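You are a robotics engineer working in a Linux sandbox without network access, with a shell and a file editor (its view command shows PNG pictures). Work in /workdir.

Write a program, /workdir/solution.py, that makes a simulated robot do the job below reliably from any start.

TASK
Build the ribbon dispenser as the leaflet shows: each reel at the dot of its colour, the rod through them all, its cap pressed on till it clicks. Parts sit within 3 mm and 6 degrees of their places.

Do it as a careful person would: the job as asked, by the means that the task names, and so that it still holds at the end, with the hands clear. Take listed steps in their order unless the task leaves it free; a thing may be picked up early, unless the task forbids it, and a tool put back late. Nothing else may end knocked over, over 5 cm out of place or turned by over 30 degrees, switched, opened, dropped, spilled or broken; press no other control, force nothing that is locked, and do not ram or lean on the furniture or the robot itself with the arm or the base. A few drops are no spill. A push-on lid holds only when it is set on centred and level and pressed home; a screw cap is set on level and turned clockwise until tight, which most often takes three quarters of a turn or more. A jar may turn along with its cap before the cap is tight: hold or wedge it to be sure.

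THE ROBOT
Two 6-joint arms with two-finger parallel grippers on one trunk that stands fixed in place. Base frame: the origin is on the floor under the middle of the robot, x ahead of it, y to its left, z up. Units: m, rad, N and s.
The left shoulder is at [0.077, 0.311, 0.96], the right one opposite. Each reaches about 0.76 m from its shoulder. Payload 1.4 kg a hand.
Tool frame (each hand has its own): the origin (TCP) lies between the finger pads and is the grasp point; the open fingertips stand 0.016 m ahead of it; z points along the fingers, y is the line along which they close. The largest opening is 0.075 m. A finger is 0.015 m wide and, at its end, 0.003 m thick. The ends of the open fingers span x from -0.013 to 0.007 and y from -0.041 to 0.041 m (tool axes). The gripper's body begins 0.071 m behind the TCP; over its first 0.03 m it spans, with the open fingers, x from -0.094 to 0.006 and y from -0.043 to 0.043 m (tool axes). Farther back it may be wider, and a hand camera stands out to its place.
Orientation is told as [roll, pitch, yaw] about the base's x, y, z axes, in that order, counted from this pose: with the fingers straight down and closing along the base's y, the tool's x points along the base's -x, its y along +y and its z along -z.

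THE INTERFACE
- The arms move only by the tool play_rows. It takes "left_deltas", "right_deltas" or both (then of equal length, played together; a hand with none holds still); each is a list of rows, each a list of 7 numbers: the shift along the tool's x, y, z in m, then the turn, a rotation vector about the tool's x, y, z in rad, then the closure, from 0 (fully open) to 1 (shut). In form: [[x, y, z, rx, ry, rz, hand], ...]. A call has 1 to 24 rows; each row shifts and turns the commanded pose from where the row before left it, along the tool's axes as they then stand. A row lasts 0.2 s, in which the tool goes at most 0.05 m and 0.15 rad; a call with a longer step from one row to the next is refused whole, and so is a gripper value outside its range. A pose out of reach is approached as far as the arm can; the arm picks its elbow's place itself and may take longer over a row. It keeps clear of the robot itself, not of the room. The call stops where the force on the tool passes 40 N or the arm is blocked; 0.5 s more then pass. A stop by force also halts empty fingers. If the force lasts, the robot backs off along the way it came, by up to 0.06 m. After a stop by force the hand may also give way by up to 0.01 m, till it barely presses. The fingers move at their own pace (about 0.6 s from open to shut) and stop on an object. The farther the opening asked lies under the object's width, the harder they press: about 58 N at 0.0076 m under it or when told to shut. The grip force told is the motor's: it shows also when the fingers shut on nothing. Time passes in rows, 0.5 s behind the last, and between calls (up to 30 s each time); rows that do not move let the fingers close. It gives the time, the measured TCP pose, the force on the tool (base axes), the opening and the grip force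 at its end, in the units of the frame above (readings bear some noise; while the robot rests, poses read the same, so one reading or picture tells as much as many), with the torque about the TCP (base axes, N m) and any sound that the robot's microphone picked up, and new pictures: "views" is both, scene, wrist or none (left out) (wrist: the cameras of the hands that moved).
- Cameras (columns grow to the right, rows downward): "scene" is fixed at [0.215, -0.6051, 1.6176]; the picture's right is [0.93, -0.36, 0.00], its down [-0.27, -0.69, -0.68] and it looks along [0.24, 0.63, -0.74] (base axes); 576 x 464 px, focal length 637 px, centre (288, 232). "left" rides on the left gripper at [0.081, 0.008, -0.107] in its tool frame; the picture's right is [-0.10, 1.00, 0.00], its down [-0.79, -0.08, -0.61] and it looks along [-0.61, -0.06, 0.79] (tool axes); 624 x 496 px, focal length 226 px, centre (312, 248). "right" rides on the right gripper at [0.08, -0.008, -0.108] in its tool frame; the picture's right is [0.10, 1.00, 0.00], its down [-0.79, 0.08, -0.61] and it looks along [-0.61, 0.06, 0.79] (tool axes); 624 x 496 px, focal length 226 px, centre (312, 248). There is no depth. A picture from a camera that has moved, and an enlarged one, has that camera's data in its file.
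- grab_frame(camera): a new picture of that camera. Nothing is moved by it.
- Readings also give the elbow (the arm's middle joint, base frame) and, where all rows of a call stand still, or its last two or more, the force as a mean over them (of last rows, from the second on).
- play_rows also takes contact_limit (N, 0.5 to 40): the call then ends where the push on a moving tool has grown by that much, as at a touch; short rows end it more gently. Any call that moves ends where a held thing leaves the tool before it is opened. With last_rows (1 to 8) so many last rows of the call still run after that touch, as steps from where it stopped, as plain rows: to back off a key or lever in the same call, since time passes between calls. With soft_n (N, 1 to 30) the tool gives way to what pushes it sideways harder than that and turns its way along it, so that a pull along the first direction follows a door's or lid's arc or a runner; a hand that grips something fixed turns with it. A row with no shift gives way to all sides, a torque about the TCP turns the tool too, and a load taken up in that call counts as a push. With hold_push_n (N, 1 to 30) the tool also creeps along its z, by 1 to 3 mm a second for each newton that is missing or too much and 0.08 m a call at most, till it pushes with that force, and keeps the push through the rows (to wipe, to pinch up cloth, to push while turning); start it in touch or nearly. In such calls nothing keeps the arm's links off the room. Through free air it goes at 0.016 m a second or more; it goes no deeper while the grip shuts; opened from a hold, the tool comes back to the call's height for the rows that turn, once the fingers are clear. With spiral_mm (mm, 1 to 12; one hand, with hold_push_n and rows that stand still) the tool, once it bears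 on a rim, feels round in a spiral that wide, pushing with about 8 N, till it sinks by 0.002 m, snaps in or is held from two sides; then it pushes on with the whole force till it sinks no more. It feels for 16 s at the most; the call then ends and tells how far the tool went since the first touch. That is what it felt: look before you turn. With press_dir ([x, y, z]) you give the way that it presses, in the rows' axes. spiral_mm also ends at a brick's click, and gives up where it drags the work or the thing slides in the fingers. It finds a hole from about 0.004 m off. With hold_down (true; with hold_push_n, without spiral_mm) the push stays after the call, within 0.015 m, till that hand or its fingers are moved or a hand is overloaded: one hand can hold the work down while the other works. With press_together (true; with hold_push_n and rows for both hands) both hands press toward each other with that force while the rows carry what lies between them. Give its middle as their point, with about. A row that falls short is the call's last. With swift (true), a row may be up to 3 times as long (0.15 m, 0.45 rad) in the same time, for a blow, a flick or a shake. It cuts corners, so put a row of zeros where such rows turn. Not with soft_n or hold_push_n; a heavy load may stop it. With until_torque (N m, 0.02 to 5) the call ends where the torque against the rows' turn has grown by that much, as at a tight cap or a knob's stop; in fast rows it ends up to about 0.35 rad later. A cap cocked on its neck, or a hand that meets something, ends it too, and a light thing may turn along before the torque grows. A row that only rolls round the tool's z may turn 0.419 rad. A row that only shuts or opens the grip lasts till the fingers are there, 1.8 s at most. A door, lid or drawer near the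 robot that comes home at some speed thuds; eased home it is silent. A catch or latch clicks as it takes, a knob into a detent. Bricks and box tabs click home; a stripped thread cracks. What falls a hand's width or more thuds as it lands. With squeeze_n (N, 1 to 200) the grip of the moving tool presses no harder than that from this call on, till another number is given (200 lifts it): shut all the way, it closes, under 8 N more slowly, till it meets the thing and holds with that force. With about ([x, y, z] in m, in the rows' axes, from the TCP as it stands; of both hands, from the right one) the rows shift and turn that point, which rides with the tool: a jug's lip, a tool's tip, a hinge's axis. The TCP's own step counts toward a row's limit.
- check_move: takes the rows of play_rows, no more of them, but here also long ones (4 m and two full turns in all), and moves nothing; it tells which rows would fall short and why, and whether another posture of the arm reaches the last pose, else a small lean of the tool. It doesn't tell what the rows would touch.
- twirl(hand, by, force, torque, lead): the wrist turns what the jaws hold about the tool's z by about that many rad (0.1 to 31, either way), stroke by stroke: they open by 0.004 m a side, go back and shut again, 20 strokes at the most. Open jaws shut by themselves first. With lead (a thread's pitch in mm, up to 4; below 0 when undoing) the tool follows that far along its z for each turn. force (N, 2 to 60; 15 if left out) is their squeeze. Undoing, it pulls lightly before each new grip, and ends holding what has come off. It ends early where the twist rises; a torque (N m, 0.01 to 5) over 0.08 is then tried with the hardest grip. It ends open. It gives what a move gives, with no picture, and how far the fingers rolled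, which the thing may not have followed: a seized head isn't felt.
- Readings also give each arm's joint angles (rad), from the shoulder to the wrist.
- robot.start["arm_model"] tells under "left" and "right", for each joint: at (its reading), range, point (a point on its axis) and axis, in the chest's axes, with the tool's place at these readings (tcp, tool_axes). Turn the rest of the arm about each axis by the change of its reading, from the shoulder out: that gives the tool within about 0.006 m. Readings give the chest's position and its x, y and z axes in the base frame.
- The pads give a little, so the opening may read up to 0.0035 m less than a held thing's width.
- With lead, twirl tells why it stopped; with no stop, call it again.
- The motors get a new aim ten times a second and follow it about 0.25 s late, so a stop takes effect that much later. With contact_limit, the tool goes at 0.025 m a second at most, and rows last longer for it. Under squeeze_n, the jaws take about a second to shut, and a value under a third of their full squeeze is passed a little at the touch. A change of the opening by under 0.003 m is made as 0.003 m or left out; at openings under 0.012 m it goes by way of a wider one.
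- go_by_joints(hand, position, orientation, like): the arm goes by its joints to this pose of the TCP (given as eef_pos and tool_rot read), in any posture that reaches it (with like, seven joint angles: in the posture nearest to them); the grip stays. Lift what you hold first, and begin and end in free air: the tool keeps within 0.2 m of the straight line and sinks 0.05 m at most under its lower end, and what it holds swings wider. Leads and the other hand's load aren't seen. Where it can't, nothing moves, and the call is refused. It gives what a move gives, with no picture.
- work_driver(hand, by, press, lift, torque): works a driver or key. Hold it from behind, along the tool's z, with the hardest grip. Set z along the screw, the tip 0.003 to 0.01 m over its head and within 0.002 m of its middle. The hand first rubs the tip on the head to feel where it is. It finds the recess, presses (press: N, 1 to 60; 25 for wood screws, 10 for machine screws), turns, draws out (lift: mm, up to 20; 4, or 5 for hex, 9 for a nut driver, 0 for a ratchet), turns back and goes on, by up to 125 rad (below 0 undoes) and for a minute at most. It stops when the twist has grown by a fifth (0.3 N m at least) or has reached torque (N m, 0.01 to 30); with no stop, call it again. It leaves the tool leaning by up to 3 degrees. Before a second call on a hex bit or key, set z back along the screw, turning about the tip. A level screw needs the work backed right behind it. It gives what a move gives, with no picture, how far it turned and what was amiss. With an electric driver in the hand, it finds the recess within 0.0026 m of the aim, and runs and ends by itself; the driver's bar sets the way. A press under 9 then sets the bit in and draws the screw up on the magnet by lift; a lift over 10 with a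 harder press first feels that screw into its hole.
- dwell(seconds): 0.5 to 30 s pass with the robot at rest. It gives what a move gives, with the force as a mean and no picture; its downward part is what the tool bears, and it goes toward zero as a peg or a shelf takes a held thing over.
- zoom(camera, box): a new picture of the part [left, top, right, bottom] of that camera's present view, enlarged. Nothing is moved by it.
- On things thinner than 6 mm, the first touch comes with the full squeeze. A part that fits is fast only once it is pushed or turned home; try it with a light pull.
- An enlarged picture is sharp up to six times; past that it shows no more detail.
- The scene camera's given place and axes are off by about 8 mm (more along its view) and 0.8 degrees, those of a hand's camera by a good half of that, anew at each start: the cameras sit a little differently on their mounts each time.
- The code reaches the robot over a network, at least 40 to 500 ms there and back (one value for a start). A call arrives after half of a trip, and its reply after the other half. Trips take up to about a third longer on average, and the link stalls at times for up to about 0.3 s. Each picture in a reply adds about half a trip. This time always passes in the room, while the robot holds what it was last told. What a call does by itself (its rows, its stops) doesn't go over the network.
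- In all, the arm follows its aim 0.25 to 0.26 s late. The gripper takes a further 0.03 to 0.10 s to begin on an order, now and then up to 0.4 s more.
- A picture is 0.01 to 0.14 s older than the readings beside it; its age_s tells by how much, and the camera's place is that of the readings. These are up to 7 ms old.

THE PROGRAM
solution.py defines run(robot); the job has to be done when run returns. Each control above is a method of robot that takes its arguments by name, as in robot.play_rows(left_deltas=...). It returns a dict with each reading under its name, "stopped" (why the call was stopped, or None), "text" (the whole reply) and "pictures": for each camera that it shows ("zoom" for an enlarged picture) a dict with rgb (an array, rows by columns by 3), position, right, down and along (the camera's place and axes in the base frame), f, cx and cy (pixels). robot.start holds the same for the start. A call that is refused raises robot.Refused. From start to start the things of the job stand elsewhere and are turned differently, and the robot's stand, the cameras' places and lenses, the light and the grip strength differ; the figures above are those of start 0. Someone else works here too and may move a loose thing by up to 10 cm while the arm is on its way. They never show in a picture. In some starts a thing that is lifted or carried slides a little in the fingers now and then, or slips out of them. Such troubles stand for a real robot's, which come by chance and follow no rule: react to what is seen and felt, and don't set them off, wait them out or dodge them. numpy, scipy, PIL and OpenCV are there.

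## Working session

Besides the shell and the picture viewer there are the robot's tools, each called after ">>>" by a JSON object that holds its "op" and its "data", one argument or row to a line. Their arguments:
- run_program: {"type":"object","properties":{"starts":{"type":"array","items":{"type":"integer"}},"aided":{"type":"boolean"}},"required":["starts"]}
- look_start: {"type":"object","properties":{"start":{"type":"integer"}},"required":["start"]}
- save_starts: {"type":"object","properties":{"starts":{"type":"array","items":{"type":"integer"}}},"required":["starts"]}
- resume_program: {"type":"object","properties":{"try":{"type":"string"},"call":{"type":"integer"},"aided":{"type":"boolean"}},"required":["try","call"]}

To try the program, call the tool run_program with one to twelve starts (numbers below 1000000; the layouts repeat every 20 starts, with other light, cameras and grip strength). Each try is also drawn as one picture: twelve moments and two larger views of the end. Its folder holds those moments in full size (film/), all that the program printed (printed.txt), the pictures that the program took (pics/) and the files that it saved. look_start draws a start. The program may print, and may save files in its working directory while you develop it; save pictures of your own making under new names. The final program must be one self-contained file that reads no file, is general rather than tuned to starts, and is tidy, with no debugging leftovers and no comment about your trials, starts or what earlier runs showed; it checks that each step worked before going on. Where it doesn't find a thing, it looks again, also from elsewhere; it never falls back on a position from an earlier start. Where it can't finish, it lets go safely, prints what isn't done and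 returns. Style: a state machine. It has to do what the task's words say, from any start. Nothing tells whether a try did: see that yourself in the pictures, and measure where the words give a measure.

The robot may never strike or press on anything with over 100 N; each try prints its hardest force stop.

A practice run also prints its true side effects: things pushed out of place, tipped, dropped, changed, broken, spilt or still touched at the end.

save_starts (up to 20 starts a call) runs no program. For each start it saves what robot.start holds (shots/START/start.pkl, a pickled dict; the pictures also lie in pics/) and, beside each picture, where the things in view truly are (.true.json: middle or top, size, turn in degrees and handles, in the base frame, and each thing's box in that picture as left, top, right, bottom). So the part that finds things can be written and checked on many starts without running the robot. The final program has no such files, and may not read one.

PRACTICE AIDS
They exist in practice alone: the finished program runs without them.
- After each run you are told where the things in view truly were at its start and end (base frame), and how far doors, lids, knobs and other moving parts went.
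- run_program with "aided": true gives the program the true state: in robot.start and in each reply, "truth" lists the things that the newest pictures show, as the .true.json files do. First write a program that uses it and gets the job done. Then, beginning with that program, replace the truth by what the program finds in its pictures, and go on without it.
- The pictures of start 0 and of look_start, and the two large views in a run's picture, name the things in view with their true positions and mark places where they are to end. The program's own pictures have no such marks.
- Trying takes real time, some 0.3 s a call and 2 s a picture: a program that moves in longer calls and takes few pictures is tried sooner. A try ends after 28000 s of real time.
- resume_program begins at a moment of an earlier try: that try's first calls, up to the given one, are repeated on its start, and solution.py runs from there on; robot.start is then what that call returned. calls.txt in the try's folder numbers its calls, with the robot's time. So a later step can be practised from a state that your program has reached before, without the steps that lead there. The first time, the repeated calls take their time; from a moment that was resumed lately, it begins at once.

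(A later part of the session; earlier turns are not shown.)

```bash
cd /workdir && cat src/e_hand.py
```

```text
# ---------------------------------------------------------------- the hands

FULL_OPENING = 0.075
CLEAR_HEIGHT = TABLE + 0.105  # above everything on the table
MOVING_JOINTS = [0, 1, 3, 4, 5, 6]
ELBOW_UP = np.array([0.0, 0.5, 1.5, 0.9, 1.57, 0.0])
DOWN = np.diag([-1.0, 1.0, -1.0])
# How far each joint's command must lead before the joint follows, and the spread of its play.
FRICTION_LEAD = np.array([0.003, 0.015, 0.007, 0.006, 0.005, 0.005])
JOINT_STIFFNESS = np.array([80, 80, 80, 10, 10, 10])  # N m / rad
JOINT_PLAY = np.array([0.002, 0.003, 0.003, 0.004, 0.003, 0.003])
STRAIGHTEST, STEADY_ELBOW = 0.72, 1.0  # a nearly straight arm wobbles after each move
FLEX = 0.0015  # how far the arm gives under a light push without its readings showing it
SHELF_FRONT, SHELF_TOP, COLUMN_RADIUS = 0.16, 0.852, 0.05  # the robot's own body


class Setback(Exception):
    """A step did not work out as planned."""


def tool_axes(yaw=0.0, pitch=0.0, roll=0.0):
    """Fingers down, tipped away from the hand's camera by pitch, and turned by yaw."""
    return rotation(Z * yaw) @ rotation(-Y * pitch) @ rotation(X * roll) @ DOWN


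class Chain:
    """The kinematics of an arm."""

    def __init__(self, model, chest):
        self.zero, self.limits = (np.array(model[key])[MOVING_JOINTS] for key in ("at", "range"))
        self.points = place(chest, model["point"])[MOVING_JOINTS]
        self.axes = unit(np.array(model["axis"]) @ chest[:3, :3].T)[MOVING_JOINTS]
        self.tool = chest @ pose(model["tcp"], orthonormal(np.transpose(model["tool_axes"])))

    def forward(self, joints):
        """The tool's pose, and how each joint nudges it."""
        frame, points, axes = np.eye(4), [], []
        for point, axis, angle in zip(self.points, self.axes, joints - self.zero):
            points.append(place(frame, point))
            axes.append(frame[:3, :3] @ axis)
            turn = rotation(axis * angle)
            frame = frame @ pose(point - turn @ point, turn)
        frame = frame @ self.tool
        return frame, np.c_[np.cross(axes, frame[:3, 3] - points), axes].T

    def solve(self, target, joints):
        for _ in range(25):
            frame, rates = self.forward(joints)
            error = difference(target, frame)
            if np.abs(error).max() < 1e-6:
                return joints
            step = np.linalg.solve(rates.T @ rates + 1e-6 * np.eye(6), rates.T @ error)
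            joints = joints + step * min(1.0, 0.5 / np.abs(step).max())
        return None


class Hand:
    """An arm with its gripper and camera. Poses are true ones, as far as calibration tells."""

    def __init__(self, robot, side):
        start = robot.start
        self.robot, self.side = robot, side
        self.outward = 1 if side == "left" else -1
        self.chain = Chain(start["arm_model"][side],
                           pose(start["chest position"], np.transpose(start["chest axes"])))
        self.base = self.chain.points[0]
        self.forget_calibration()
        self.friction = FRICTION_LEAD
        self.note(start)
        self.command = self.chain.forward(self.joints)[0]
        self.closure = 1 - min(1.0, self.opening / FULL_OPENING)
        picture = start["pictures"][side]
        self.white = white_point(picture["rgb"])
        self.told_mount = inverse(self.command) @ picture_frame(picture)

    def note(self, reply):
        self.reply = reply
        axes = Rotation.from_euler("xyz", reply[self.side + "_tool_rot"]).as_matrix() @ DOWN
        self.joints = np.array(reply[self.side + "_joint angles"])[MOVING_JOINTS]
        self.note_pose(pose(reply[self.side + "_eef_pos"], axes))
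        self.opening = reply[self.side + "_grip_width"]
        self.force = np.array(reply[self.side + "_wrist_force"])

    def note_pose(self, reading):
        joints = self.chain.solve(reading, self.joints)
        if joints is not None:
            self.joints = joints

    # -- calibration

    def forget_calibration(self):
        self.lessons = 0
        self.errors = np.zeros(18)  # of the six joint readings, the arm's stand and the camera's mount
        self.doubt = np.diag([0.05, 0.02, 0.025, 0.06, 0.04, 0.05, 0.025, 0.025, 0.006, 0.01, 0.012, 0.0,
                              0.005, 0.005, 0.005, 0.007, 0.007, 0.007]) ** 2

    @property
    def stand(self):
        """Takes poses from where the arm is told to stand to where it does."""
        return nudged(pose(self.base), self.errors[6:12]) @ pose(-self.base)

    def tool_at(self, joints):
        frame, rates = self.chain.forward(joints + self.errors[:6])
        return self.stand @ frame, rates

    @property
    def tool(self):
        return self.tool_at(self.joints)[0]

    @property
    def mount(self):
        return nudged(self.told_mount, self.errors[12:])

    def joints_for(self, target):
        """The joint readings that put the tool there, or None where it is out of reach."""
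        way = target[:3, 3] - self.base
        bearing = np.arctan2(way[1], way[0])
        guess = ELBOW_UP + self.outward * np.array([-bearing, 0, 0, 0, 0, wrapped(heading(target) - bearing)])
        joints = self.chain.solve(inverse(self.stand) @ target, guess)
        return None if joints is None else joints - self.errors[:6]

    def leeway(self, target):
        """How far (rad) the joints stay from their limits with the tool there, or from a clash with the body."""
        joints = self.joints_for(target)
        if joints is None:
            return -1.0
        low, high = self.chain.limits.T
        x, y, z = place(self.chain.forward(joints)[0], gripper_points(0.045)).T
        body = np.minimum(np.maximum(x - SHELF_FRONT, z - SHELF_TOP),
                          np.hypot(x - self.base[0], y - self.base[1]) - COLUMN_RADIUS)
        return min((joints - low - (0, 0, STRAIGHTEST, 0, 0, 0)).min(), (high - joints - (0, 0, 0, 0.1, 0, 0)).min(),
                   10 * body.min())

    def rates_at(self, point):
        """How each of the errors nudges a frame that rides with the camera at this point."""
        tool, arm = self.tool_at(self.joints)
        stand, mount = np.eye(6), np.kron(np.eye(2), tool[:3, :3])
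        for rates, origin in ((arm, tool), (stand, pose(self.base)), (mount, tool @ self.mount)):
            rates[:3] += np.cross(rates[3:].T, point - origin[:3, 3]).T
        return np.c_[arm, stand, mount]

    def learn(self, sighting, truth, own=False):
        """Corrects the calibration by a sighting of a thing whose pose is known, unless they disagree.

        Of the hand's own fingers, only the camera's mount can be learnt."""
        rates, error = self.rates_at(sighting.frame[:3, 3]), difference(truth, sighting.frame)
        rates[:, :12] *= not own
        noise = rates[:, :6] * JOINT_PLAY ** 2 @ rates[:, :6].T + 4 * np.linalg.inv(sighting.weight)
        weight = np.linalg.inv(rates @ self.doubt @ rates.T + noise)
        if sighting.score < SURE or error @ weight @ error > 40:
            return False
        gain = self.doubt @ rates.T @ weight
        self.errors = self.errors + gain @ error
        self.doubt = self.doubt - gain @ rates @ self.doubt
        self.lessons += 1
        return True

    def learn_mount(self):
        """Measures where the camera sits, from how it sees the fingers."""
        view = self.look(place(self.tool, lattice((-0.04, 0.01, 2), (-0.06, 0.06, 2), (-0.04, 0.02, 2))))
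        view.blinds = ()
        sighting = locate(finger_outline(self.opening), self.tool, [0.006] * 3 + [0.03] * 3, [view], reach=0.012)
        note("fingers", round(sighting.score, 2), mm(difference(sighting.frame, self.tool)))
        return sighting.score > 0.8 and self.learn(sighting, self.tool, own=True)

    # -- seeing

    def look(self, points=None):
        """A view of this hand's camera, enlarged round the points if any are given."""
        if points is None:
            picture = self.robot.grab_frame(camera=self.side)["pictures"][self.side]
            self.white = white_point(picture["rgb"])
        else:
            picture = self.robot.zoom(camera=self.side, box=self.box_round(points))["pictures"]["zoom"]
        self.note_pose(picture_frame(picture) @ inverse(self.told_mount))
        return View(picture, self.tool @ self.mount, self.white,
                    [(gripper_shape(self.opening), inverse(self.mount))])

    def box_round(self, points):
        whole = self.robot.start["pictures"][self.side]
        size = np.array(whole["rgb"].shape[1::-1])
        local = place(inverse(self.tool @ self.mount), points)
        pixels = np.clip(size / 2 + whole["f"] * local[:, :2] / np.maximum(local[:, 2:], 0.01), 0, size)
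        half = size / 2 * np.clip(((np.ptp(pixels, axis=0) + 16) / size).max(), 0.2, 1.0)
        middle = np.clip((pixels.min(0) + pixels.max(0)) / 2, half, size - half)
        return [float(value) for value in (*(middle - half), *(middle + half))]

    # -- moving

    def rows(self, commands):
        """The rows that lead the command through these poses."""
        result = []
        for command in commands:
            step, self.command = inverse(self.command) @ command, command
            result.append([*map(float, (*step[:3, 3], *rotation_vector(step[:3, :3]), self.closure))])
        return result

    def follow(self, reply):
        """Takes in the reply to a move, and tells whether the move was cut short."""
        self.note(reply)
        stopped = bool(reply["stopped"]) or "out of reach" in reply["text"]
        if stopped:
            self.command = self.chain.forward(self.joints)[0]
        return stopped

    def play(self, commands, **options):
        """Sends the tool through these commanded poses, one a row, and tells whether it was stopped."""
        for first in range(0, len(commands), 24):
            rows = self.rows(commands[first:first + 24])
            if self.follow(self.robot.play_rows(**{self.side + "_deltas": rows}, **options)):
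                return True
        return False

    def rest(self):
        self.note(self.robot.dwell(seconds=0.8))

    def steer(self, goal, pace=0.03, free=True, **options):
        """Takes the joints to these readings, with commands that lead by the joints' friction.

        After a move in free air, what it missed by corrects the leads and the believed command."""
        if np.abs(goal - self.joints).max() > 2.2 and self.steer((goal + self.joints) / 2, pace, free, **options):
            return True  # the halfway pose makes the wrist turn the right way round
        way = np.tanh((goal - self.joints) / 0.003)
        far = np.abs(goal - self.joints) > 0.015
        lead = self.friction * way
        start, end = (self.chain.forward(joints + lead)[0] for joints in (self.joints, goal))
        stopped = self.play([*line(self.command, start, 0.04), *line(start, end, pace)], **options)
        if stopped and free and not self.reply["stopped"]:  # the straight way leads out of reach
            path = np.linspace(self.joints, goal + lead, int(np.abs(goal - self.joints).sum() / 0.06) + 2)
            stopped = self.play([self.chain.forward(joints)[0] for joints in path[1:]], **options)
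        if self.joints[2] < STEADY_ELBOW:
            self.rest()
        if free and not stopped:
            miss = np.clip(self.joints - goal, -0.02, 0.02)
            self.friction = np.clip(self.friction - 0.2 * miss * way * far, 0.0, 0.03)
            self.command = self.chain.forward(goal + lead + np.where(far, 0.3, 0.6) * miss)[0]
        return stopped

    def move(self, target, pace=0.03, **options):
        goal = self.joints_for(target)
        if goal is None:
            raise Setback(f"the {self.side} hand cannot reach its goal")
        return self.steer(goal, pace, **options)

    def settle(self, target, tolerance=0.001, point=(0, 0, 0), tries=6):
        """Brings this point of the tool frame within the tolerance (one, or one per axis) of its place."""
        for _ in range(tries):
            error = difference(target @ pose(point), self.tool @ pose(point))
            if np.linalg.norm(error[:3] / tolerance) < 1 and np.linalg.norm(error[3:]) < 0.015:
                return True
            self.move(between(self.tool, target, 0.7), 0.01)
        return False

    def relax(self):
        """Takes the command back to where the arm is, so that it no longer pushes."""
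        self.steer(self.joints, free=False)

    def feel_table(self, over):
        """Lowers the fingers from this pose onto the table, and tells how much higher it is than believed."""
        fingers = gripper_points(self.opening)
        self.move(shifted(over, Z * (TABLE - 0.008 - place(over, fingers)[:, 2].min())), 0.004, free=False)
        return place(self.tool, fingers)[:, 2].min() - TABLE + FLEX

    def lifted(self, frame, height):
        """The frame raised to this height at least, and drawn in toward the arm's base if need be."""
        raised = shifted(frame, Z * max(0.0, height - frame[2, 3]))
        inward = unit((self.base - frame[:3, 3]) * (1, 1, 0))
        for way in np.arange(0, 0.2, 0.01):
            if self.leeway(shifted(raised, inward * way)) > 0:
                return shifted(raised, inward * way)
        return raised

    def travel(self, target, cargo=()):
        """Goes up, across and down to the target. The cargo is the points of a load, in the tool frame."""
        points = np.array([*gripper_points(FULL_OPENING), *cargo])
        height = CLEAR_HEIGHT - min((points @ frame[2, :3]).min() for frame in (self.tool, target))
        legs = [(self.lifted(self.tool, height), 0.02)] if self.tool[2, 3] < height - 0.012 else []
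        if target[2, 3] < height - 0.012:
            legs += [(self.lifted(target, height), 0.03), (target, 0.02)]
        else:
            legs += [(target, 0.03)]
        for goal, pace in legs:
            if self.move(goal, pace) and np.linalg.norm(difference(goal, self.tool)[:3]) > 0.03:
                raise Setback(f"the {self.side} hand was stopped on its way")

    def park(self):
        home = pose((self.base[0] + 0.24, self.base[1] + 0.06 * self.outward, TABLE + 0.2), tool_axes())
        if np.linalg.norm(difference(home, self.tool)) > 0.06:
            self.travel(home)

    def give_way(self, target):
        """Parks, unless there is room for the other hand at its target."""
        if self.outward * (self.tool[1, 3] - target[1, 3]) < 0.21:
            self.park()

    def vantage(self, point, distance, yaw=0.0, pitch=0.0, roll=0.0, slant=0.2):
        """A pose, tipped more if need be, from which the camera sees the point at this slant to the fingers."""
        ahead = self.mount[:3, 3] + distance * unit(np.array([-slant, 0.0, 1.0]))
        for tipped in np.arange(pitch, 1.0, 0.05):
            axes = tool_axes(yaw, tipped, roll)
            if self.leeway(pose(point - axes @ ahead, axes)) > 0.03:
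                return pose(point - axes @ ahead, axes)
        return None

    def set_opening(self, opening, **options):
        self.closure = float(np.clip(1 - opening / FULL_OPENING, 0, 1))
        self.play([self.command], **options)

    def open_wide(self):
        """Takes the fingers out of the camera's way."""
        if self.closure > 0.1:
            self.set_opening(FULL_OPENING)

    def grip(self, width, squeeze=200):
        """Shuts the fingers and tells whether they hold something of this width."""
        self.set_opening(0.0, squeeze_n=squeeze)
        return self.holds(width)

    def holds(self, width):
        return width - 0.0042 < self.opening < width + 0.002


def line(start, end, pace):
    """Poses from start (left out) to end, at most pace (m) apart."""
    step = difference(end, start)
    count = int(np.ceil(max(np.linalg.norm(step[:3]) / pace, np.linalg.norm(step[3:]) / (3 * pace), 1e-6)))
    return [nudged(start, step * k / count) for k in range(1, count + 1)]
```

```bash
cd /workdir && cat src/f_bench.py src/g_cradle.py
```

```text
# ---------------------------------------------------------------- the bench

# Spreads of poses along a thing's own axes: standing on the table, fallen over on it, fitted in the cradle,
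# and that of the cradle in a close view.
STANDING = (0.008, 0.008, 0.0012, 0.008, 0.008, 0.15)
FALLEN = (0.008, 0.003, 0.008, 0.06, 0.15, 0.06)
SEATED = (0.002, 0.003, 0.002, 0.04, 0.03, 0.03)
ON_TABLE = (0.005, 0.005, 0.004, 0.01, 0.012, 0.03)
SAG = 0.003  # how much the height of the table seems to change with the arm's posture
# Where the cameras are aimed, round after round: how far beyond the cradle, and how far to the left.
SURVEY_ROUNDS = (
    ((-0.18, 0.14), (-0.18, 0.3), (-0.07, 0.27), (-0.07, 0.15),
     (-0.18, -0.1), (-0.18, -0.26), (-0.07, -0.24), (-0.07, -0.11)),
    ((-0.25, -0.2), (-0.13, -0.33), (-0.25, 0.24), (-0.13, 0.38)),
    ((0.03, 0.36), (0.06, 0.1), (-0.22, 0.02), (0.06, -0.07), (0.03, -0.32)),
)
CRADLE_SEARCH = ((0.48, 0.03), (0.38, 0.0), (0.6, 0.0), (0.48, 0.15), (0.48, -0.12))

Status = enum.Enum("Status", "MISSING LOOSE AWKWARD HELD FITTED")


def lie(height, tip=0.0, turn=np.pi, step=np.pi / 12):
    """The poses at x = y = 0, heading by heading, of a thing that rests at this height, tipped about its x axis."""
    return [pose((0, 0, TABLE + height), rotation(Z * yaw) @ rotation(X * tip))
            for yaw in np.arange(0, turn - 1e-6, step)]


def plate_lies(thickness):
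    flat = [lie(height + thickness / 2, np.pi / 2, 2 * np.pi) for height in (0.0, CRADLE_FOOT + WALL_TOP)]
    return [lie(HOLE_HEIGHT), *flat]


def stands(frame):
    return frame[2, 2] > 0.7


def resting_spread(frame):
    return STANDING if stands(frame) else FALLEN


class Thing:
    """A part of the kit. Its lies are the ways in which it can rest, the usual one first."""

    def __init__(self, name, shape, lies, sure=SURE, play=0.005, squeeze=200, focus=(0, 0, 0)):
        self.name, self.shape, self.lies = name, shape, lies
        self.sure = sure  # the score that tells it from its look-alikes, such as the leaflet's print
        self.play = play  # how far it may lie from its seat along the rod
        self.squeeze = squeeze  # the hardest grip that it takes
        self.focus = focus  # the point to look at once it is fitted
        self.status = Status.MISSING
        self.frame = None  # where it was last known to be loose
        self.home = None  # where it was first seen, and where its holder stays
        self.seat = None  # the pose in the cradle that it has or is meant for

    def found(self, frame):
        self.frame, self.status = frame, Status.LOOSE
        self.home = frame if self.home is None else self.home

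    def lost(self, why):
        self.status = Status.MISSING
        return Setback(f"the {self.name} {why}")

    def awkward(self):
        self.status = Status.AWKWARD
        return Setback(f"no hand can take the {self.name} as it lies")

    def levelled(self, frame):
        return levelled(frame, min((rests[0] for rests in self.lies), key=lambda rest: np.linalg.norm(rest[2] - frame[2])))


class Bench:
    """What is known of the things on the table, and the ways to find out more."""

    def __init__(self, robot):
        self.left, self.right = self.hands = Hand(robot, "left"), Hand(robot, "right")
        board = plate_shape("brown", BOARD_HEIGHT, BOARD_THICKNESS, 0.0052)
        divider = plate_shape("tan", DIVIDER_HEIGHT, DIVIDER_THICKNESS, 0.0067)
        reel_lies = [lie(REEL_RADIUS), lie(REEL_WIDTH / 2, np.pi / 2, step=np.pi)]
        rod_lies = [lie(*how, 2 * np.pi, np.pi / 45) for how in ((ROD_REST_HEIGHT, 0.0), (0.0072, 0.0255))]
        cap_lies = [lie(CAP_RADIUS), *(lie(CAP_LENGTH / 2, tip, step=np.pi) for tip in (np.pi / 2, -np.pi / 2))]
        self.cradle = Thing("cradle", cradle_shape(), [lie(CRADLE_FOOT, 0.0, 2 * np.pi, np.pi / 18)])
        self.boards = [Thing("end board", board, plate_lies(BOARD_THICKNESS)) for _ in range(2)]
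        self.dividers = [Thing("divider", divider, plate_lies(DIVIDER_THICKNESS)) for _ in range(5)]
        self.reels = [Thing(colour + " reel", reel_shape(colour), reel_lies, squeeze=25) for colour in REEL_COLOURS]
        self.rod = Thing("rod", rod_shape(), rod_lies, play=0.012, focus=ROD_HALF_LENGTH * Y)
        self.cap = Thing("cap", cap_shape(), cap_lies, sure=0.82, play=0.008)
        self.parts = [self.rod, *self.reels, *self.boards, *self.dividers, self.cap]
        self.loads = []

    def other(self, hand):
        return self.right if hand is self.left else self.left

    def nearest_hands(self, thing):
        return self.hands if thing.frame[1, 3] > 0 else self.hands[::-1]

    def having(self, *statuses):
        return [part for part in self.parts if part.status in statuses]

    def seat_of(self, part):
        return self.cradle.frame @ part.seat

    def loose_bodies(self, *without):
        return [(part.shape, part.frame) for part in self.having(Status.LOOSE, Status.AWKWARD) if part not in without]

    def bodies(self, *without):
        """The shapes and poses of the things whose places are known."""
        fitted = [(part.shape, self.seat_of(part)) for part in self.having(Status.FITTED) if part not in without]
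        return [(self.cradle.shape, self.cradle.frame)] * (self.cradle not in without) + fitted + self.loose_bodies(*without)

    def holders(self):
        """The places that parts have left, where their holders stand."""
        return [(part.shape, part.home) for part in self.parts if part.home is not None and (
            part.status is not Status.LOOSE or np.linalg.norm(difference(part.frame, part.home)[:2]) > 0.015)]

    # -- the cradle

    def laden_cradle(self):
        """The cradle's shape with the parts that are in it."""
        shape = copy.copy(self.cradle.shape)
        shape.riders = [(part.shape, part.seat) for part in self.having(Status.FITTED)]
        return shape

    def discover_cradle(self, hand):
        """Searches the table for the cradle, from one place after another."""
        shape, spread = self.laden_cradle(), [0.02] * 3 + [0.06, 0.06, 0.2]
        if shape.riders:  # of its wood, only the wall between the dots is sure to show
            shape.inside = np.array(lattice((-0.039, -0.033, 2), (-3 * PITCH, 3 * PITCH, 7), (0.014, 0.027, 2)))
        last = [] if self.cradle.frame is None else [self.cradle.frame[:2, 3] - (0.04, 0.0)]
        for x, y in (*last, *CRADLE_SEARCH):
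            vantage = hand.vantage(np.array([x, y, TABLE]), 0.38, -0.3 * hand.outward)
            if vantage is not None:
                hand.travel(vantage)
                for sighting in search(shape, self.cradle.lies[0], spread, hand.look(), []):
                    return sighting
        raise Setback("the cradle is not to be seen")

    def overview(self, hand):
        """A whole view, from which the hand also learns if the cradle shows where it is believed to be."""
        view, frame = hand.look(), self.cradle.frame
        sighting = locate(self.laden_cradle(), frame, [0.01] * 3 + [0.04] * 3, [view], self.loose_bodies(), 0.02)
        learnt = sighting.count > 150 and hand.learn(sighting, frame)
        note(hand.side, round(sighting.score, 2), mm(difference(sighting.frame, frame)), learnt)
        view.frame = hand.tool @ hand.mount
        return view

    def calibrate(self, hand):
        """Learns the errors of the arm's readings from views of the cradle."""
        cradle, sighting = self.cradle, self.discover_cradle(hand)
        if cradle.status is Status.MISSING:
            cradle.found(cradle.levelled(sighting.frame))
        hand.learn(sighting, cradle.frame)
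        views = ((0.30, -0.3, 0.0, 0.0), (0.24, 0.4, 0.1, 0.0), (0.26, -1.2, 0.3, 0.0), (0.23, 0.0, 0.6, 0.0),
                 (0.30, -0.3, 0.1, -0.5), (0.22, -0.8, 0.0, 0.3), (0.21, 0.0, 0.1, 0.0))
        mounted = False
        for distance, yaw, pitch, roll in views:
            vantage = hand.vantage(cradle.frame[:3, 3] + 0.02 * Z, distance, yaw * hand.outward, pitch,
                                   roll * hand.outward)
            if vantage is not None:
                hand.travel(vantage)
                mounted = mounted or hand.learn_mount()
                self.overview(hand)
        note(hand.lessons, mm(hand.errors), mm(np.sqrt(np.diag(hand.doubt))))
        if not mounted or hand.lessons < 6:
            raise Setback(f"the views of the {hand.side} hand do not agree")

    def close_view(self, hand, points, loads=(), reach=0.012):
        """An enlarged view of the points and the cradle near them, and the cradle's pose as it shows there."""
        cradle = self.cradle
        along = place(inverse(cradle.frame), points)[:, 1].mean()
        along = np.clip(along, 0.09 - CRADLE_HALF_LENGTH, CRADLE_HALF_LENGTH - 0.09)
        near = place(cradle.frame, lattice((-0.045, 0.045, 2), (along - 0.07, along + 0.07, 2), (0, 0.03, 2)))
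        other, others = self.other(hand), [*self.loose_bodies(), *loads]
        for span in (reach, 0.03):
            view = hand.look(np.r_[near, points])
            view.blinds += [(gripper_shape(other.opening, 0.005), inverse(view.frame) @ other.tool)]
            sighting = locate(self.laden_cradle(), cradle.frame, ON_TABLE, [view], others, span)
            if np.linalg.norm(difference(sighting.frame, cradle.frame)[:3]) > 0.012:
                sighting = locate(self.laden_cradle(), sighting.frame, ON_TABLE, [view], others, 0.008)
            note("close view", hand.side, round(sighting.score, 2), sighting.count, mm(difference(sighting.frame, cradle.frame)))
            if sighting.score > SURE:
                return view, sighting.frame
            keep("close")
            show("bad", view, [(cradle.shape, sighting.frame)], [*self.bodies(cradle), *loads])
            hand.rest()
        raise cradle.lost("is not where it was")

    # -- single things

    def face(self, hand, point, yaw=0.0, distance=0.22, pitch=0.2, slant=0.3):
        """Takes the hand to where its camera sees the point. Yaw is counted toward the hand's own side."""
        vantage = hand.vantage(point, distance, yaw * hand.outward, pitch, slant=slant)
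        if vantage is None:
            raise Setback(f"the {hand.side} hand cannot get a view")
        self.other(hand).give_way(vantage)
        hand.travel(vantage)

    def face_seat(self, hand, part, yaw=0.0):
        self.face(hand, place(self.seat_of(part), part.focus), yaw)

    def watch(self, hand, point, yaw=-1.2, distance=0.42, pitch=0.35, slant=0.5):
        """Posts the hand, clear of the other, where its camera sees that one's work."""
        vantage = hand.vantage(point, distance, yaw * hand.outward, pitch, slant=slant)
        if vantage is None:
            raise Setback(f"the {hand.side} hand cannot get a view")
        hand.open_wide()
        hand.travel(vantage)

    def confirm(self, hand, thing, reach=0.012):
        """Makes sure by a close look that a loose thing is where it was last seen, and gives the view."""
        box = place(thing.frame, list(itertools.product(*np.transpose(thing.shape.bounds) + (-reach, reach))))
        view, others = hand.look(box), self.bodies(thing)
        spread = resting_spread(thing.frame) + np.r_[SAG * np.abs(thing.frame[2, :3]), 0, 0, 0]
        sighting = locate(thing.shape, thing.levelled(thing.frame), spread, [view], others, reach)
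        note("inspect", thing.name, round(sighting.score, 2), sighting.count, mm(difference(sighting.frame, thing.frame)))
        if sighting.score < 0.7: keep("inspect")
        show(thing.name.replace(" ", "_"), view, [(thing.shape, sighting.frame)], others)
        if sighting.score < SURE or sighting.count < 30:
            raise thing.lost("is not where it was")
        thing.frame = sighting.frame
        return view

    def seat_view(self, hand, part):
        """A close view of a part's seat, by which the cradle's pose is measured anew."""
        round_it = place(self.seat_of(part) @ pose(part.focus), lattice(*[(-0.03, 0.03, 2)] * 3))
        view, self.cradle.frame = self.close_view(hand, round_it)
        return view

    def glance(self, hand, part):
        """How far a part lies from its seat, in the cradle's axes, or None unless it is seen there."""
        view = self.seat_view(hand, part)
        sighting = locate(part.shape, self.seat_of(part), SEATED, [view], self.bodies(part), 0.8 * part.play)
        offset = difference(inverse(self.cradle.frame) @ sighting.frame, part.seat)
        note("   offset", part.name, round(sighting.score, 2), sighting.count, mm(offset))
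        if sighting.score > SURE and sighting.count > 15 and np.linalg.norm(offset[:3] / (0.005, part.play, 0.006)) < 1:
            return offset
        keep("offset")
        show("unseated", view, [(part.shape, self.seat_of(part))], self.bodies(part))
        return None

    def examine(self, hand, part):
        """Makes sure that a part sits in its seat, by looks from elsewhere if need be, and gives its offset."""
        for yaw in (None, 0.0, -0.7):
            if yaw is not None:
                self.face_seat(hand, part, yaw)
            offset = self.glance(hand, part)
            if offset is not None:
                return offset
        part.frame = self.seat_of(part)
        raise part.lost("does not sit right")

    # -- the whole table

    def pick_out(self, views, thorough):
        """Gives the missing parts the places on which most views agree. A thorough search is for all their lies."""
        missing = self.having(Status.MISSING)
        for shape in dict.fromkeys(part.shape for part in missing):
            if shape is self.cap.shape and self.rod.status is Status.MISSING:
                continue  # the rod's head looks like the cap
            alike = [part for part in missing if part.shape is shape]
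            others, candidates = self.bodies(), []
            for view in views:
                agreed = best_apart(shape, candidates, others, max(0.75, alike[0].sure))
                for rests in alike[0].lies[:None if thorough else 1] * (len(agreed) < len(alike)):
                    spread, known = resting_spread(rests[0]), others + agreed
                    candidates += [corroborate(shape, rests[0], spread, sighting, views, known)
                                   for sighting in search(shape, rests, spread, view, known, 4 + 2 * len(alike))]
            note("candidates", alike[0].name, [(round(c.score, 2), int(c.count), *mm(c.frame[:3, 3]).round().tolist()) for c in candidates]) if thorough else None
            for part, (_, frame) in zip(alike, best_apart(shape, candidates, others, alike[0].sure)):
                part.found(frame)
                note("found", part.name, [(round(c.score, 2), int(c.count)) for c in candidates if c.frame is frame], mm(frame[:3, 3]), round(np.degrees(heading(frame))), frame[2, :3])
        show("survey", views[-1], self.bodies())

    def survey(self):
        """Looks over the table, first round where the missing parts last were, until all of them are found."""
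        nearby = [[part.frame[:2, 3] + step for step in ((-0.08, -0.05), (-0.08, 0.05), (0.0, 0.0))]
                  for part in self.having(Status.MISSING) if part.frame is not None]
        rounds = [[(self.cradle.frame[0, 3] + ahead, y) for ahead, y in spots] for spots in SURVEY_ROUNDS]
        views = []
        for spots in nearby + rounds:
            thorough = bool(nearby or views)
            for x, y in spots:
                hand, other = self.hands if y > 0 else self.hands[::-1]
                vantage = hand.vantage(np.array([max(x, 0.24), y, TABLE]), 0.28)
                if vantage is not None:
                    other.give_way(vantage)
                    hand.travel(vantage)
                    hand.open_wide()
                    views.append(self.overview(hand))
            self.pick_out(views, thorough)
            if not self.having(Status.MISSING):
                return
        raise Setback("not to be seen: " + ", ".join(part.name for part in self.having(Status.MISSING)))


# ---------------------------------------------------------------- turning the cradle

END_WALL, END_WALL_THICKNESS = 0.1156, 0.0117
WALL_OPENING = 0.026
CELL, TURNS = 0.01, 48


class CradleRoute:
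    """A way to drag the cradle by its end walls until its dots face the robot, within reach of both arms.

    A node is the cradle's x and y in cells and its heading in parts of a full turn."""

    def __init__(self, bench):
        self.others = bench.loose_bodies() + bench.holders()
        self.outline = np.array(lattice((-CRADLE_HALF_WIDTH, CRADLE_HALF_WIDTH, 9),
                                        (-CRADLE_HALF_LENGTH, CRADLE_HALF_LENGTH, 25), (0.018, 0.018, 1)))
        stocked = [part.home[0, 3] for part in bench.parts]
        self.near = min(stocked) - 0.03
        self.far = max(max(stocked) + 0.1, place(bench.cradle.frame, self.outline)[:, 0].max())
        self.grips = []
        for hand, end, yaw, pitch in itertools.product(bench.hands, (-1, 1), (0, np.pi), (0.0, 0.3, 0.6)):
            fingertips = pose((0, end * END_WALL, 0.0175), tool_axes(yaw, pitch))
            self.grips.append((hand, fingertips @ pose((0, 0, -0.016))))
        frame = bench.cradle.frame
        self.start = (*map(round, frame[:2, 3] / CELL), round(heading(frame) / (2 * np.pi) * TURNS) % TURNS)
        self.goal = min(itertools.product(range(36, 66), range(-12, 13), (0,)),
                        key=lambda node: np.hypot(node[0] - 36, 0.5 * node[1]) + 1000 * max(0, 0.03 - self.room(node)))
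        error = difference(frame, self.frame(self.goal))
        note("cradle off", mm(error))
        self.arrived = np.linalg.norm(error[:2]) < 0.015 and abs(error[5]) < 0.08

    @staticmethod
    def frame(node):
        return upright(node[0] * CELL, node[1] * CELL, TABLE + CRADLE_FOOT, node[2] * 2 * np.pi / TURNS)

    @functools.cache
    def room(self, node):
        """How far the cradle stays from the other things and from the unknown parts of the table."""
        points = place(self.frame(node), self.outline)
        return min(gap(points, self.others), points[:, 0].min() - self.near, self.far + 0.018 - points[:, 0].max())

    def can_hold(self, node, index):
        hand, grip = self.grips[index]
        tool = self.frame(node) @ grip
        return (hand.leeway(shifted(tool, 0.02 * Z)) > 0.02
                and gap(place(tool, gripper_points(WALL_OPENING)), self.others) > 0.007)

    def first_stroke(self):
        """The hand, its grip and the cradle's poses for the first stroke of the cheapest route."""
        def estimate(node):
            turn = min(node[2], TURNS - node[2])
            return 2 * (1.5 * turn + abs(node[0] - self.goal[0]) + abs(node[1] - self.goal[1]))

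        free = -1
        queue, seen = [(0.0, 0.0, ((self.start, free),))], set()
        while queue and len(seen) < 40000:
            _, cost, path = heapq.heappop(queue)
            node, grip = path[-1]
            if path[-1] in seen:
                continue
            seen.add(path[-1])
            if grip != free and not self.can_hold(node, grip):
                continue
            if node == self.goal:
                stroke = list(itertools.takewhile(lambda state: state[1] != free, path[1:]))
                note("route", len(seen), [(a, b) for a, b in path if b == free], node, len(path))
                return (*self.grips[stroke[0][1]], [self.frame(node) for node, _ in stroke])
            if grip == free:
                moves = [(node, index, 1.0) for index in range(len(self.grips))]
            else:
                moves = [(node, free, 15.0)]
                for step, price in zip(np.r_[np.eye(3), -np.eye(3)].astype(int), (1, 1, 1.5) * 2):
                    after = (node[0] + step[0], node[1] + step[1], (node[2] + step[2]) % TURNS)
                    if self.room(after) > min(0.006, self.room(node)):
                        moves.append((after, grip, price + 1000 * max(0, 0.018 - self.room(after))))
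            for after, held, price in moves:
                heapq.heappush(queue, (cost + price + estimate(after), cost + price, (*path, (after, held))))
        raise Setback("there is no room to turn the cradle")


def drag_cradle(bench, hand, grip, frames):
    """Takes the cradle by an end wall and drags it through the frames."""
    cradle = bench.cradle
    hand.set_opening(WALL_OPENING)
    bench.other(hand).park()
    hand.travel(hand.lifted(cradle.frame @ grip, TABLE + 0.07))
    bench.confirm(hand, cradle)
    hand.move(shifted(cradle.frame @ grip, 0.017 * Z), 0.01)
    hand.settle(shifted(cradle.frame @ grip, 0.017 * Z), 0.002)
    hand.move(cradle.frame @ grip, 0.006)
    hand.settle(cradle.frame @ grip, 0.002, tries=2)
    held = inverse(hand.tool) @ cradle.frame
    if hand.grip(END_WALL_THICKNESS):
        for frame in frames[1:] + frames[-1:]:
            hand.move(shifted(frame @ inverse(held), 0.003 * Z), 0.008)
            note("drag", mm(difference(hand.tool @ held, frame)), hand.opening, hand.force)
            if not hand.holds(END_WALL_THICKNESS):
                break
        cradle.frame = cradle.levelled(hand.tool @ held)
        hand.relax()
    hand.set_opening(WALL_OPENING)
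    hand.move(shifted(hand.tool, 0.02 * Z), 0.008)
    bench.face(hand, cradle.frame[:3, 3], distance=0.24, pitch=0.0, slant=0.2)
    bench.confirm(hand, cradle, reach=0.025)
```

```bash
cd /workdir && cat src/h_carry.py src/i_plates.py
```

```text
# ---------------------------------------------------------------- taking and carrying

IN_HAND = (0.004, 0.0003, 0.004, 0.005, 0.08, 0.005)  # the spread of a flat thing's pose between the fingers
HALF_TURN = upright(0, 0, 0, np.pi)
PITCHES = sorted(np.arange(-0.2, 0.9, 0.05), key=lambda pitch: abs(pitch - 0.11))


def fingertips_at(point, *angles):
    """The tool's pose with its fingertips at the point."""
    return pose(point, tool_axes(*angles)) @ pose((0, 0, -0.016))


def clears_table(tool, opening):
    """Whether the gripper stays above the table, with a margin that grows from the fingertips back."""
    points = gripper_points(opening)
    return np.all(place(tool, points)[:, 2] > TABLE + 0.07 * (0.016 - points[:, 2]))


def has_room(hand, tool, rise, opening, bodies):
    """Whether the arm reaches this pose and the way up from it, and the gripper touches nothing there."""
    return (clears_table(tool, opening) and hand.leeway(tool) > 0.03 and hand.leeway(shifted(tool, rise * Z)) > 0.03
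            and gap(place(tool, gripper_points(opening)), bodies) > 0.003)


def rolled(angle):
    """A turn about a part's axis that tips the hand on it away from the robot."""
    return pose(axes=rotation(-Y * angle))


def plan_face_grip(bench, thing, height, opening, rolls=(0.0,)):
    """A hand, its pose in the thing's frame and the thing's roll, to carry it to its seat by its faces."""
    others, goal = bench.loose_bodies(thing), bench.seat_of(thing)
    for pitch, hand, turn in itertools.product(PITCHES, bench.nearest_hands(thing), (np.eye(4), HALF_TURN)):
        grip = fingertips_at(Z * height, 0.0, pitch)
        if stands(thing.frame) and has_room(hand, thing.frame @ turn @ grip, 0.035, opening, bench.bodies(thing)):
            for roll in map(rolled, rolls):
                if has_room(hand, goal @ roll @ grip, 0.06, 0.01, others):
                    thing.frame = thing.frame @ turn
                    return hand, grip, roll
    raise thing.awkward()


class Load:
    """A thing in a hand. Held is its pose in the tool frame."""

    def __init__(self, bench, hand, thing, width):
        self.bench, self.hand, self.thing, self.width = bench, hand, thing, width
        self.held = None
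        self.pickup = None  # the tool's pose when it took hold

    @property
    def frame(self):
        return self.hand.tool @ self.held

    def tool_for(self, frame):
        return frame @ inverse(self.held)

    def approach(self, grip, opening):
        """Brings the open fingers just above the thing, and tells how far they are from the grip."""
        hand, thing = self.hand, self.thing
        rise = Z * (place(thing.frame, thing.shape.bounds)[:, 2].max() + 0.028 - (thing.frame @ grip)[2, 3])
        self.bench.other(hand).give_way(thing.frame @ grip)
        hand.set_opening(opening)
        hand.travel(shifted(thing.frame @ grip, rise))
        return rise

    def grasp(self, grip, rise):
        """Lowers the fingers round the thing and grips it. Close to the table they first feel for its height."""
        hand, thing, opening = self.hand, self.thing, self.hand.opening
        hand.move(shifted(thing.frame @ grip, rise), 0.01)
        hand.settle(shifted(thing.frame @ grip, rise), 0.002, tries=3)
        resting = thing.levelled(thing.frame)
        if thing.status is not Status.FITTED and not clears_table(shifted(resting @ grip, -0.006 * Z), opening):
            error = hand.feel_table(thing.frame @ grip)
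            note("felt", mm(error), "seen", mm(thing.frame[2, 3] - resting[2, 3]))
            if error > 0.011:
                raise thing.lost("is not between the fingers")
            thing.frame = shifted(thing.frame, Z * (resting[2, 3] + error - thing.frame[2, 3]))
        for tries_left in (2, 1, 0):
            hand.move(thing.frame @ grip, 0.008)
            hand.settle(thing.frame @ grip, (0.002, 0.002, 0.0015), tries=3)
            self.pickup = hand.tool
            if hand.grip(self.width, thing.squeeze):
                break
            on_holder = hand.opening > self.width
            note("bad grip", hand.opening)
            hand.set_opening(opening)
            if not (on_holder and tries_left):
                raise thing.lost("is not between the fingers")
            thing.frame = shifted(thing.frame, 0.002 * Z)
        offset = difference(inverse(self.pickup) @ thing.frame, inverse(grip))
        note("taken", mm(offset), mm(difference(hand.tool, self.pickup)), hand.opening)
        self.held = shifted(inverse(grip), offset[:3] * (1, 0, 1))
        self.bench.loads.append(self)

    def take(self, grip, opening):
        """Looks at a loose thing from just above it, grips it and lifts it off its holder."""
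        rise = self.approach(grip, opening)
        self.bench.confirm(self.hand, self.thing)
        self.grasp(grip, rise)
        self.thing.status = Status.HELD
        self.hand.move(shifted(self.hand.tool, 0.015 * Z), 0.005)
        self.check()

    def carry(self, frame):
        """Takes the load to this pose, above everything on the table."""
        self.hand.travel(self.tool_for(frame), place(inverse(self.hand.tool), self.corners))
        self.check()

    def check(self):
        if not self.hand.holds(self.width):
            self.bench.loads.remove(self)
            self.thing.frame = self.frame
            raise self.thing.lost("has slipped out of the fingers")

    @property
    def corners(self):
        return place(self.frame, np.vstack(self.thing.shape.corners))

    def sight_cradle(self):
        """Measures where the cradle is as this hand's camera sees it."""
        view, self.bench.cradle.frame = self.bench.close_view(self.hand, self.corners, [(self.thing.shape, self.frame)])
        return view

    def side_view(self):
        """A view of the load from the other hand, brought in line with the cradle."""
        bench = self.bench
        view, cradle = bench.close_view(bench.other(self.hand), self.corners, [(self.thing.shape, self.frame)])
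        view.register(cradle, bench.cradle.frame)
        return view

    def measure(self, views, spread, pivots=(0.0,)):
        """Finds how the load sits in the fingers, in which it may have pivoted, and tells whether it was seen."""
        bench, shape = self.bench, self.thing.shape
        guesses = (self.hand.tool @ pose(axes=rotation(Y * pivot)) @ self.held for pivot in pivots)
        sighting = max((locate(shape, guess, spread, views, bench.bodies(), 0.01) for guess in guesses),
                       key=lambda sighting: sighting.score)
        note("measure", round(sighting.score, 2), sighting.count, mm(difference(sighting.frame, self.frame)))
        if sighting.score < 0.7: keep("measure")
        for view in views: show("load", view, [(bench.cradle.shape, bench.cradle.frame), (shape, sighting.frame)], bench.bodies(bench.cradle))
        if sighting.score > SURE:
            self.held = inverse(self.hand.tool) @ sighting.frame
        return sighting.score > SURE

    def release(self, spare, status=Status.FITTED):
        """Lets go of the load and draws the fingers out."""
        hand = self.hand
        self.thing.frame, self.thing.status = self.frame, status
        hand.set_opening(min(FULL_OPENING, self.width + spare))
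        self.bench.loads.remove(self)
        hand.move(shifted(hand.tool, 0.035 * Z), 0.01)

    def set_down(self, tool):
        """Lowers the load at this pose of the tool until it touches the table, and lets go of it."""
        hand, spot = self.hand, tool @ self.held
        self.bench.other(hand).give_way(tool)
        self.carry(shifted(spot, 0.015 * Z))
        hand.move(shifted(tool, -0.008 * Z), 0.003, free=False)
        note("touch", mm(difference(self.frame, spot)))
        hand.settle(shifted(tool, Z * (self.frame[2, 3] - spot[2, 3] + 0.0005)), 0.0015, self.held[:3, 3])
        note("let go", mm(difference(self.frame, spot)))
        self.release(0.014, Status.MISSING)


# ---------------------------------------------------------------- putting things right

LEANS = (0.62, -0.62, 0.55, -0.55, 0.69, -0.69, 0.3, -0.3, 0.0)


def free_spots(bench, hand, thing, rest):
    """Poses like this one at places where the table is bare, those in the hand's easiest reach first."""
    homes = np.array([part.home[:2, 3] for part in bench.parts])
    (near, right), (far, left) = homes.min(0) - (0.02, 0.06), homes.max(0) + (0.0, 0.06)
    handy = (0.36, 0.0 if thing is bench.rod else 0.22 * hand.outward)
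    points = thing.shape.points[::5] @ rest[:3, :3].T
    bodies, holders = bench.bodies(), bench.holders()
    for x, y in sorted(itertools.product(np.arange(near, far, 0.02), np.arange(right, left, 0.02)),
                       key=lambda spot: np.hypot(*np.subtract(spot, handy)))[:400]:
        middle = (x, y, rest[2, 3])
        if gap(points + middle, holders) > 0.015 and gap(points + middle, bodies) > 0.03:
            yield pose(middle, rest[:3, :3])


def put_back(load):
    """Sets a load down near where the parts were laid out, in the way it was picked up."""
    bench, hand = load.bench, load.hand
    held = inverse(load.pickup) @ load.thing.frame
    for spot in free_spots(bench, hand, load.thing, load.thing.levelled(load.thing.frame)):
        if has_room(hand, spot @ inverse(held), 0.04, load.width + 0.014, bench.bodies()):
            return load.set_down(spot @ inverse(held))
    return load.set_down(load.pickup)


def loose_grips(bench, thing):
    """The width by which a thing is moved or set upright, and the tool's poses for that in its frame."""
    low, high = thing.shape.bounds
    if thing is bench.rod:
        return 2 * ROD_RADIUS, [fingertips_at(-0.005 * Z, side * np.pi / 2, pitch)
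                                for pitch in PITCHES[:9] for side in (1, -1)]
    if stands(thing.frame):
        point = Z * max(high[2] - 0.018, low[2] + 0.006)
        return high[1] - low[1], [fingertips_at(point, yaw, pitch) for pitch in PITCHES for yaw in (0, np.pi)]
    level = rotation(-X * np.sign(thing.frame[2, 1]) * np.pi / 2)
    anchor = Z * (0.0 if is_round(bench, thing) else high[2] - 0.014)
    grips = []
    for lean, side in itertools.product(LEANS, (1, -1)):
        axes = level @ tool_axes(side * np.pi / 2, lean)
        grips.append(pose(anchor + axes[:, 2] * ((high[1] - 0.004) / np.cos(lean) - 0.016), axes))
    return high[0] - low[0], grips


def is_round(bench, thing):
    return thing is bench.cap or thing in bench.reels


def wanted_rests(bench, thing):
    """How a thing may be set down, best first. The last resort is to turn a fallen thing without raising it."""
    usual = thing.lies[thing is bench.rod][0]
    fallen = not stands(thing.frame)
    tilts = (0.0, 0.1, -0.1, 0.2, -0.2) if fallen and is_round(bench, thing) else (0.0,)
    turns = (0.0,) if thing in (bench.rod, bench.cap) else (0.0, np.pi)
    rests = [nudged(usual @ pose(axes=rotation(X * tilt)), (0, 0, 0, 0, 0, turn + yaw))
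             for yaw in (0.0, 0.4, -0.4) for turn in turns for tilt in tilts]
    flat = thing.lies[1][0] @ (HALF_TURN if thing.frame[2, 1] < 0 else np.eye(4))
    return rests + [nudged(flat, (0, 0, 0, 0, 0, turn)) for turn in (0.0, np.pi) if fallen]


def plan_rearranging(bench, thing, grips, opening):
    """A hand, its grip, the thing's frame to which that refers, and the tool's pose at the new spot."""
    on_cradle = [bench.cradle] * bool(thing.frame[2, 3] > TABLE + WALL_TOP and not stands(thing.frame))
    others, bodies = bench.bodies(thing, *on_cradle), bench.bodies(thing)
    rolls = np.arange(12) * np.pi / 6 if is_round(bench, thing) and not stands(thing.frame) else (0.0,)
    frames = [thing.frame @ rolled(roll) for roll in rolls]
    picks = {hand: [(grip, frame) for grip in grips for frame in frames
                    if has_room(hand, thing.levelled(frame) @ grip, 0.04, opening, others)] for hand in bench.hands}
    for rest, hand in itertools.product(wanted_rests(bench, thing), bench.nearest_hands(thing)):
        choices = [(grip, frame) for grip, frame in picks[hand] if clears_table(rest @ grip, opening)]
        for spot in itertools.islice(free_spots(bench, hand, thing, rest), 25 if choices else 0):
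            for grip, frame in choices:
                if has_room(hand, spot @ grip, 0.04, opening, bodies):
                    return hand, grip, frame, spot @ grip
    raise thing.lost("cannot be picked up where it lies")


def rearrange(bench, thing):
    """Moves a thing that has fallen over, or lies askew or out of reach, to where it can be taken as usual."""
    width, grips = loose_grips(bench, thing)
    opening = min(FULL_OPENING, width + 0.02)
    hand, grip, thing.frame, goal = plan_rearranging(bench, thing, grips, opening)
    note("rearrange", hand.side, mm(thing.frame[:3, 3]), "to", mm(goal[:3, 3]), (thing.frame @ grip)[:3, 2], goal[:3, 2])
    load = Load(bench, hand, thing, width)
    load.take(grip, opening)
    load.set_down(goal)


# ---------------------------------------------------------------- plates and reels

SLOT_DEPTH = WALL_TOP - FLOOR_TOP
TILT = 0.14
# Where the plate's lower corner is aimed from try to try: across the cradle, and along it toward the hand.
SLOT_AIMS = ((1, 0), (1, 1), (3, 2), (0, 0), (1, -1.5), (3, 1), (0, 2.5), (4, 0), (2, 3), (2, -3))
REEL_ROLLS = (0.0, 0.1, -0.1, 0.2, -0.2, 0.3, -0.3)
BAY_AIMS = (0, 0, 1.5, -1.5, 3, -3)


def push_into_slot(load, across, along):
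    """Feels for the slot with one corner, leans that on the wall, sets the plate upright and pushes it home."""
    hand, slot = load.hand, load.bench.seat_of(load.thing)
    corner = load.thing.shape.bounds[0] * (1, 0, 1)

    def poised(across, along, depth, tilt):
        return load.tool_for(slot @ pose(corner + (across, along, SLOT_DEPTH - depth)) @ rolled(tilt) @ pose(-corner))

    def sink(*where):
        hand.move(poised(*where), 0.004, free=False)
        load.check()
        note("   sink", mm(where[:3]), mm(place(inverse(slot) @ load.frame, corner) - corner), mm(rotation_vector((inverse(slot) @ load.frame)[:3, :3])).round(), hand.force)

    def depth(point):
        return SLOT_DEPTH + corner[2] - place(inverse(slot) @ load.frame, point)[2]

    hand.move(poised(across, along, -0.004, TILT), 0.008)
    hand.settle(poised(across, along, -0.004, TILT), (0.0015, 0.0008, 0.003), place(load.held, corner))
    note("   hover", mm(place(inverse(slot) @ load.frame, corner) - corner))
    for aside in (0.0, 0.003, -0.003):
        sink(across, along + aside * hand.outward, 0.008, TILT)
        if depth(corner) > 0.004:
            along = place(inverse(slot) @ load.frame, corner)[1]
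            sink(-0.004, along, 0.009, TILT)
            sink(-0.004, along, 0.014, 0.0)
            if depth(corner * Z) > 0.004:
                sink(0, along, SLOT_DEPTH + 0.009, 0.0)
            break
    if depth(corner * Z) > SLOT_DEPTH - 0.003:
        return True
    sink(0, 0, -0.012, TILT)
    return False


def slot_plate(bench, plate):
    """Takes a board or divider to its slot, where the other hand's camera measures how it is held."""
    low, high = plate.shape.bounds
    width = high[1] - low[1]
    hand, grip, _ = plan_face_grip(bench, plate, high[2] - 0.018, width + 0.02)
    load = Load(bench, hand, plate, width)
    load.take(grip, width + 0.02)
    above = bench.seat_of(plate) @ pose((SLOT_DEPTH + 0.022) * Z) @ rolled(TILT)
    if hand.outward * (hand.tool[1, 3] - above[1, 3]) < 0:
        load.carry(shifted(above, 0.04 * Z))
    bench.watch(bench.other(hand), place(bench.seat_of(plate), 0.015 * Z))
    load.carry(above)
    for aim in np.array(SLOT_AIMS) * (1, hand.outward) / 1000:
        own = load.sight_cradle()
        load.measure([load.side_view(), own], IN_HAND)
        if push_into_slot(load, *aim):
            hand.relax()
            load.release(0.01)
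            return bench.examine(hand, plate)
    raise Setback(f"the {plate.name} does not go into its slot")


def lay_reel(bench, reel):
    """Lowers a reel between its plates as far as the fingers can follow, and lets it settle."""
    depth = 0.009
    hand, grip, roll = plan_face_grip(bench, reel, REEL_RADIUS - depth, REEL_WIDTH + 0.02, REEL_ROLLS)
    load = Load(bench, hand, reel, REEL_WIDTH)
    plate_top = FLOOR_TOP + (BOARD_HEIGHT if abs(reel.seat[1, 3]) > 2 * PITCH else DIVIDER_HEIGHT) - AXIS_HEIGHT
    lowest = plate_top - REEL_RADIUS + depth + 0.003

    def poised(along, height):
        return bench.seat_of(reel) @ pose((0, along, height)) @ roll

    def height():
        return (inverse(bench.seat_of(reel)) @ load.frame)[2, 3]

    load.take(grip, REEL_WIDTH + 0.02)
    bench.other(hand).give_way(poised(0, 0))
    load.carry(poised(0, plate_top + REEL_RADIUS + 0.014))
    for along in np.array(BAY_AIMS) / 1000:
        load.sight_cradle()
        hover = min(plate_top + REEL_RADIUS + 0.002, height())
        hand.move(load.tool_for(poised(along, hover)), 0.008)
        hand.settle(load.tool_for(poised(along, hover)), (0.003, 0.0008, 0.004), load.held[:3, 3])
        note("   hover", mm(difference(load.frame, poised(0, 0))))
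        for level in np.linspace(hover, lowest, int((hover - lowest) / 0.011) + 2)[1:]:
            hand.move(load.tool_for(poised(along * (level > plate_top), level)), 0.006, free=False)
            load.check()
            note("   low", mm(difference(load.frame, poised(0, 0))), mm(level), hand.force)
            if height() > level + 0.007:
                break
        if height() < lowest + 0.007:
            load.release(0.006)
            return bench.examine(hand, reel)
        hand.move(load.tool_for(poised(0, height() + 0.007)), 0.006, free=False)
    raise Setback(f"the {reel.name} does not go into its bay")
```

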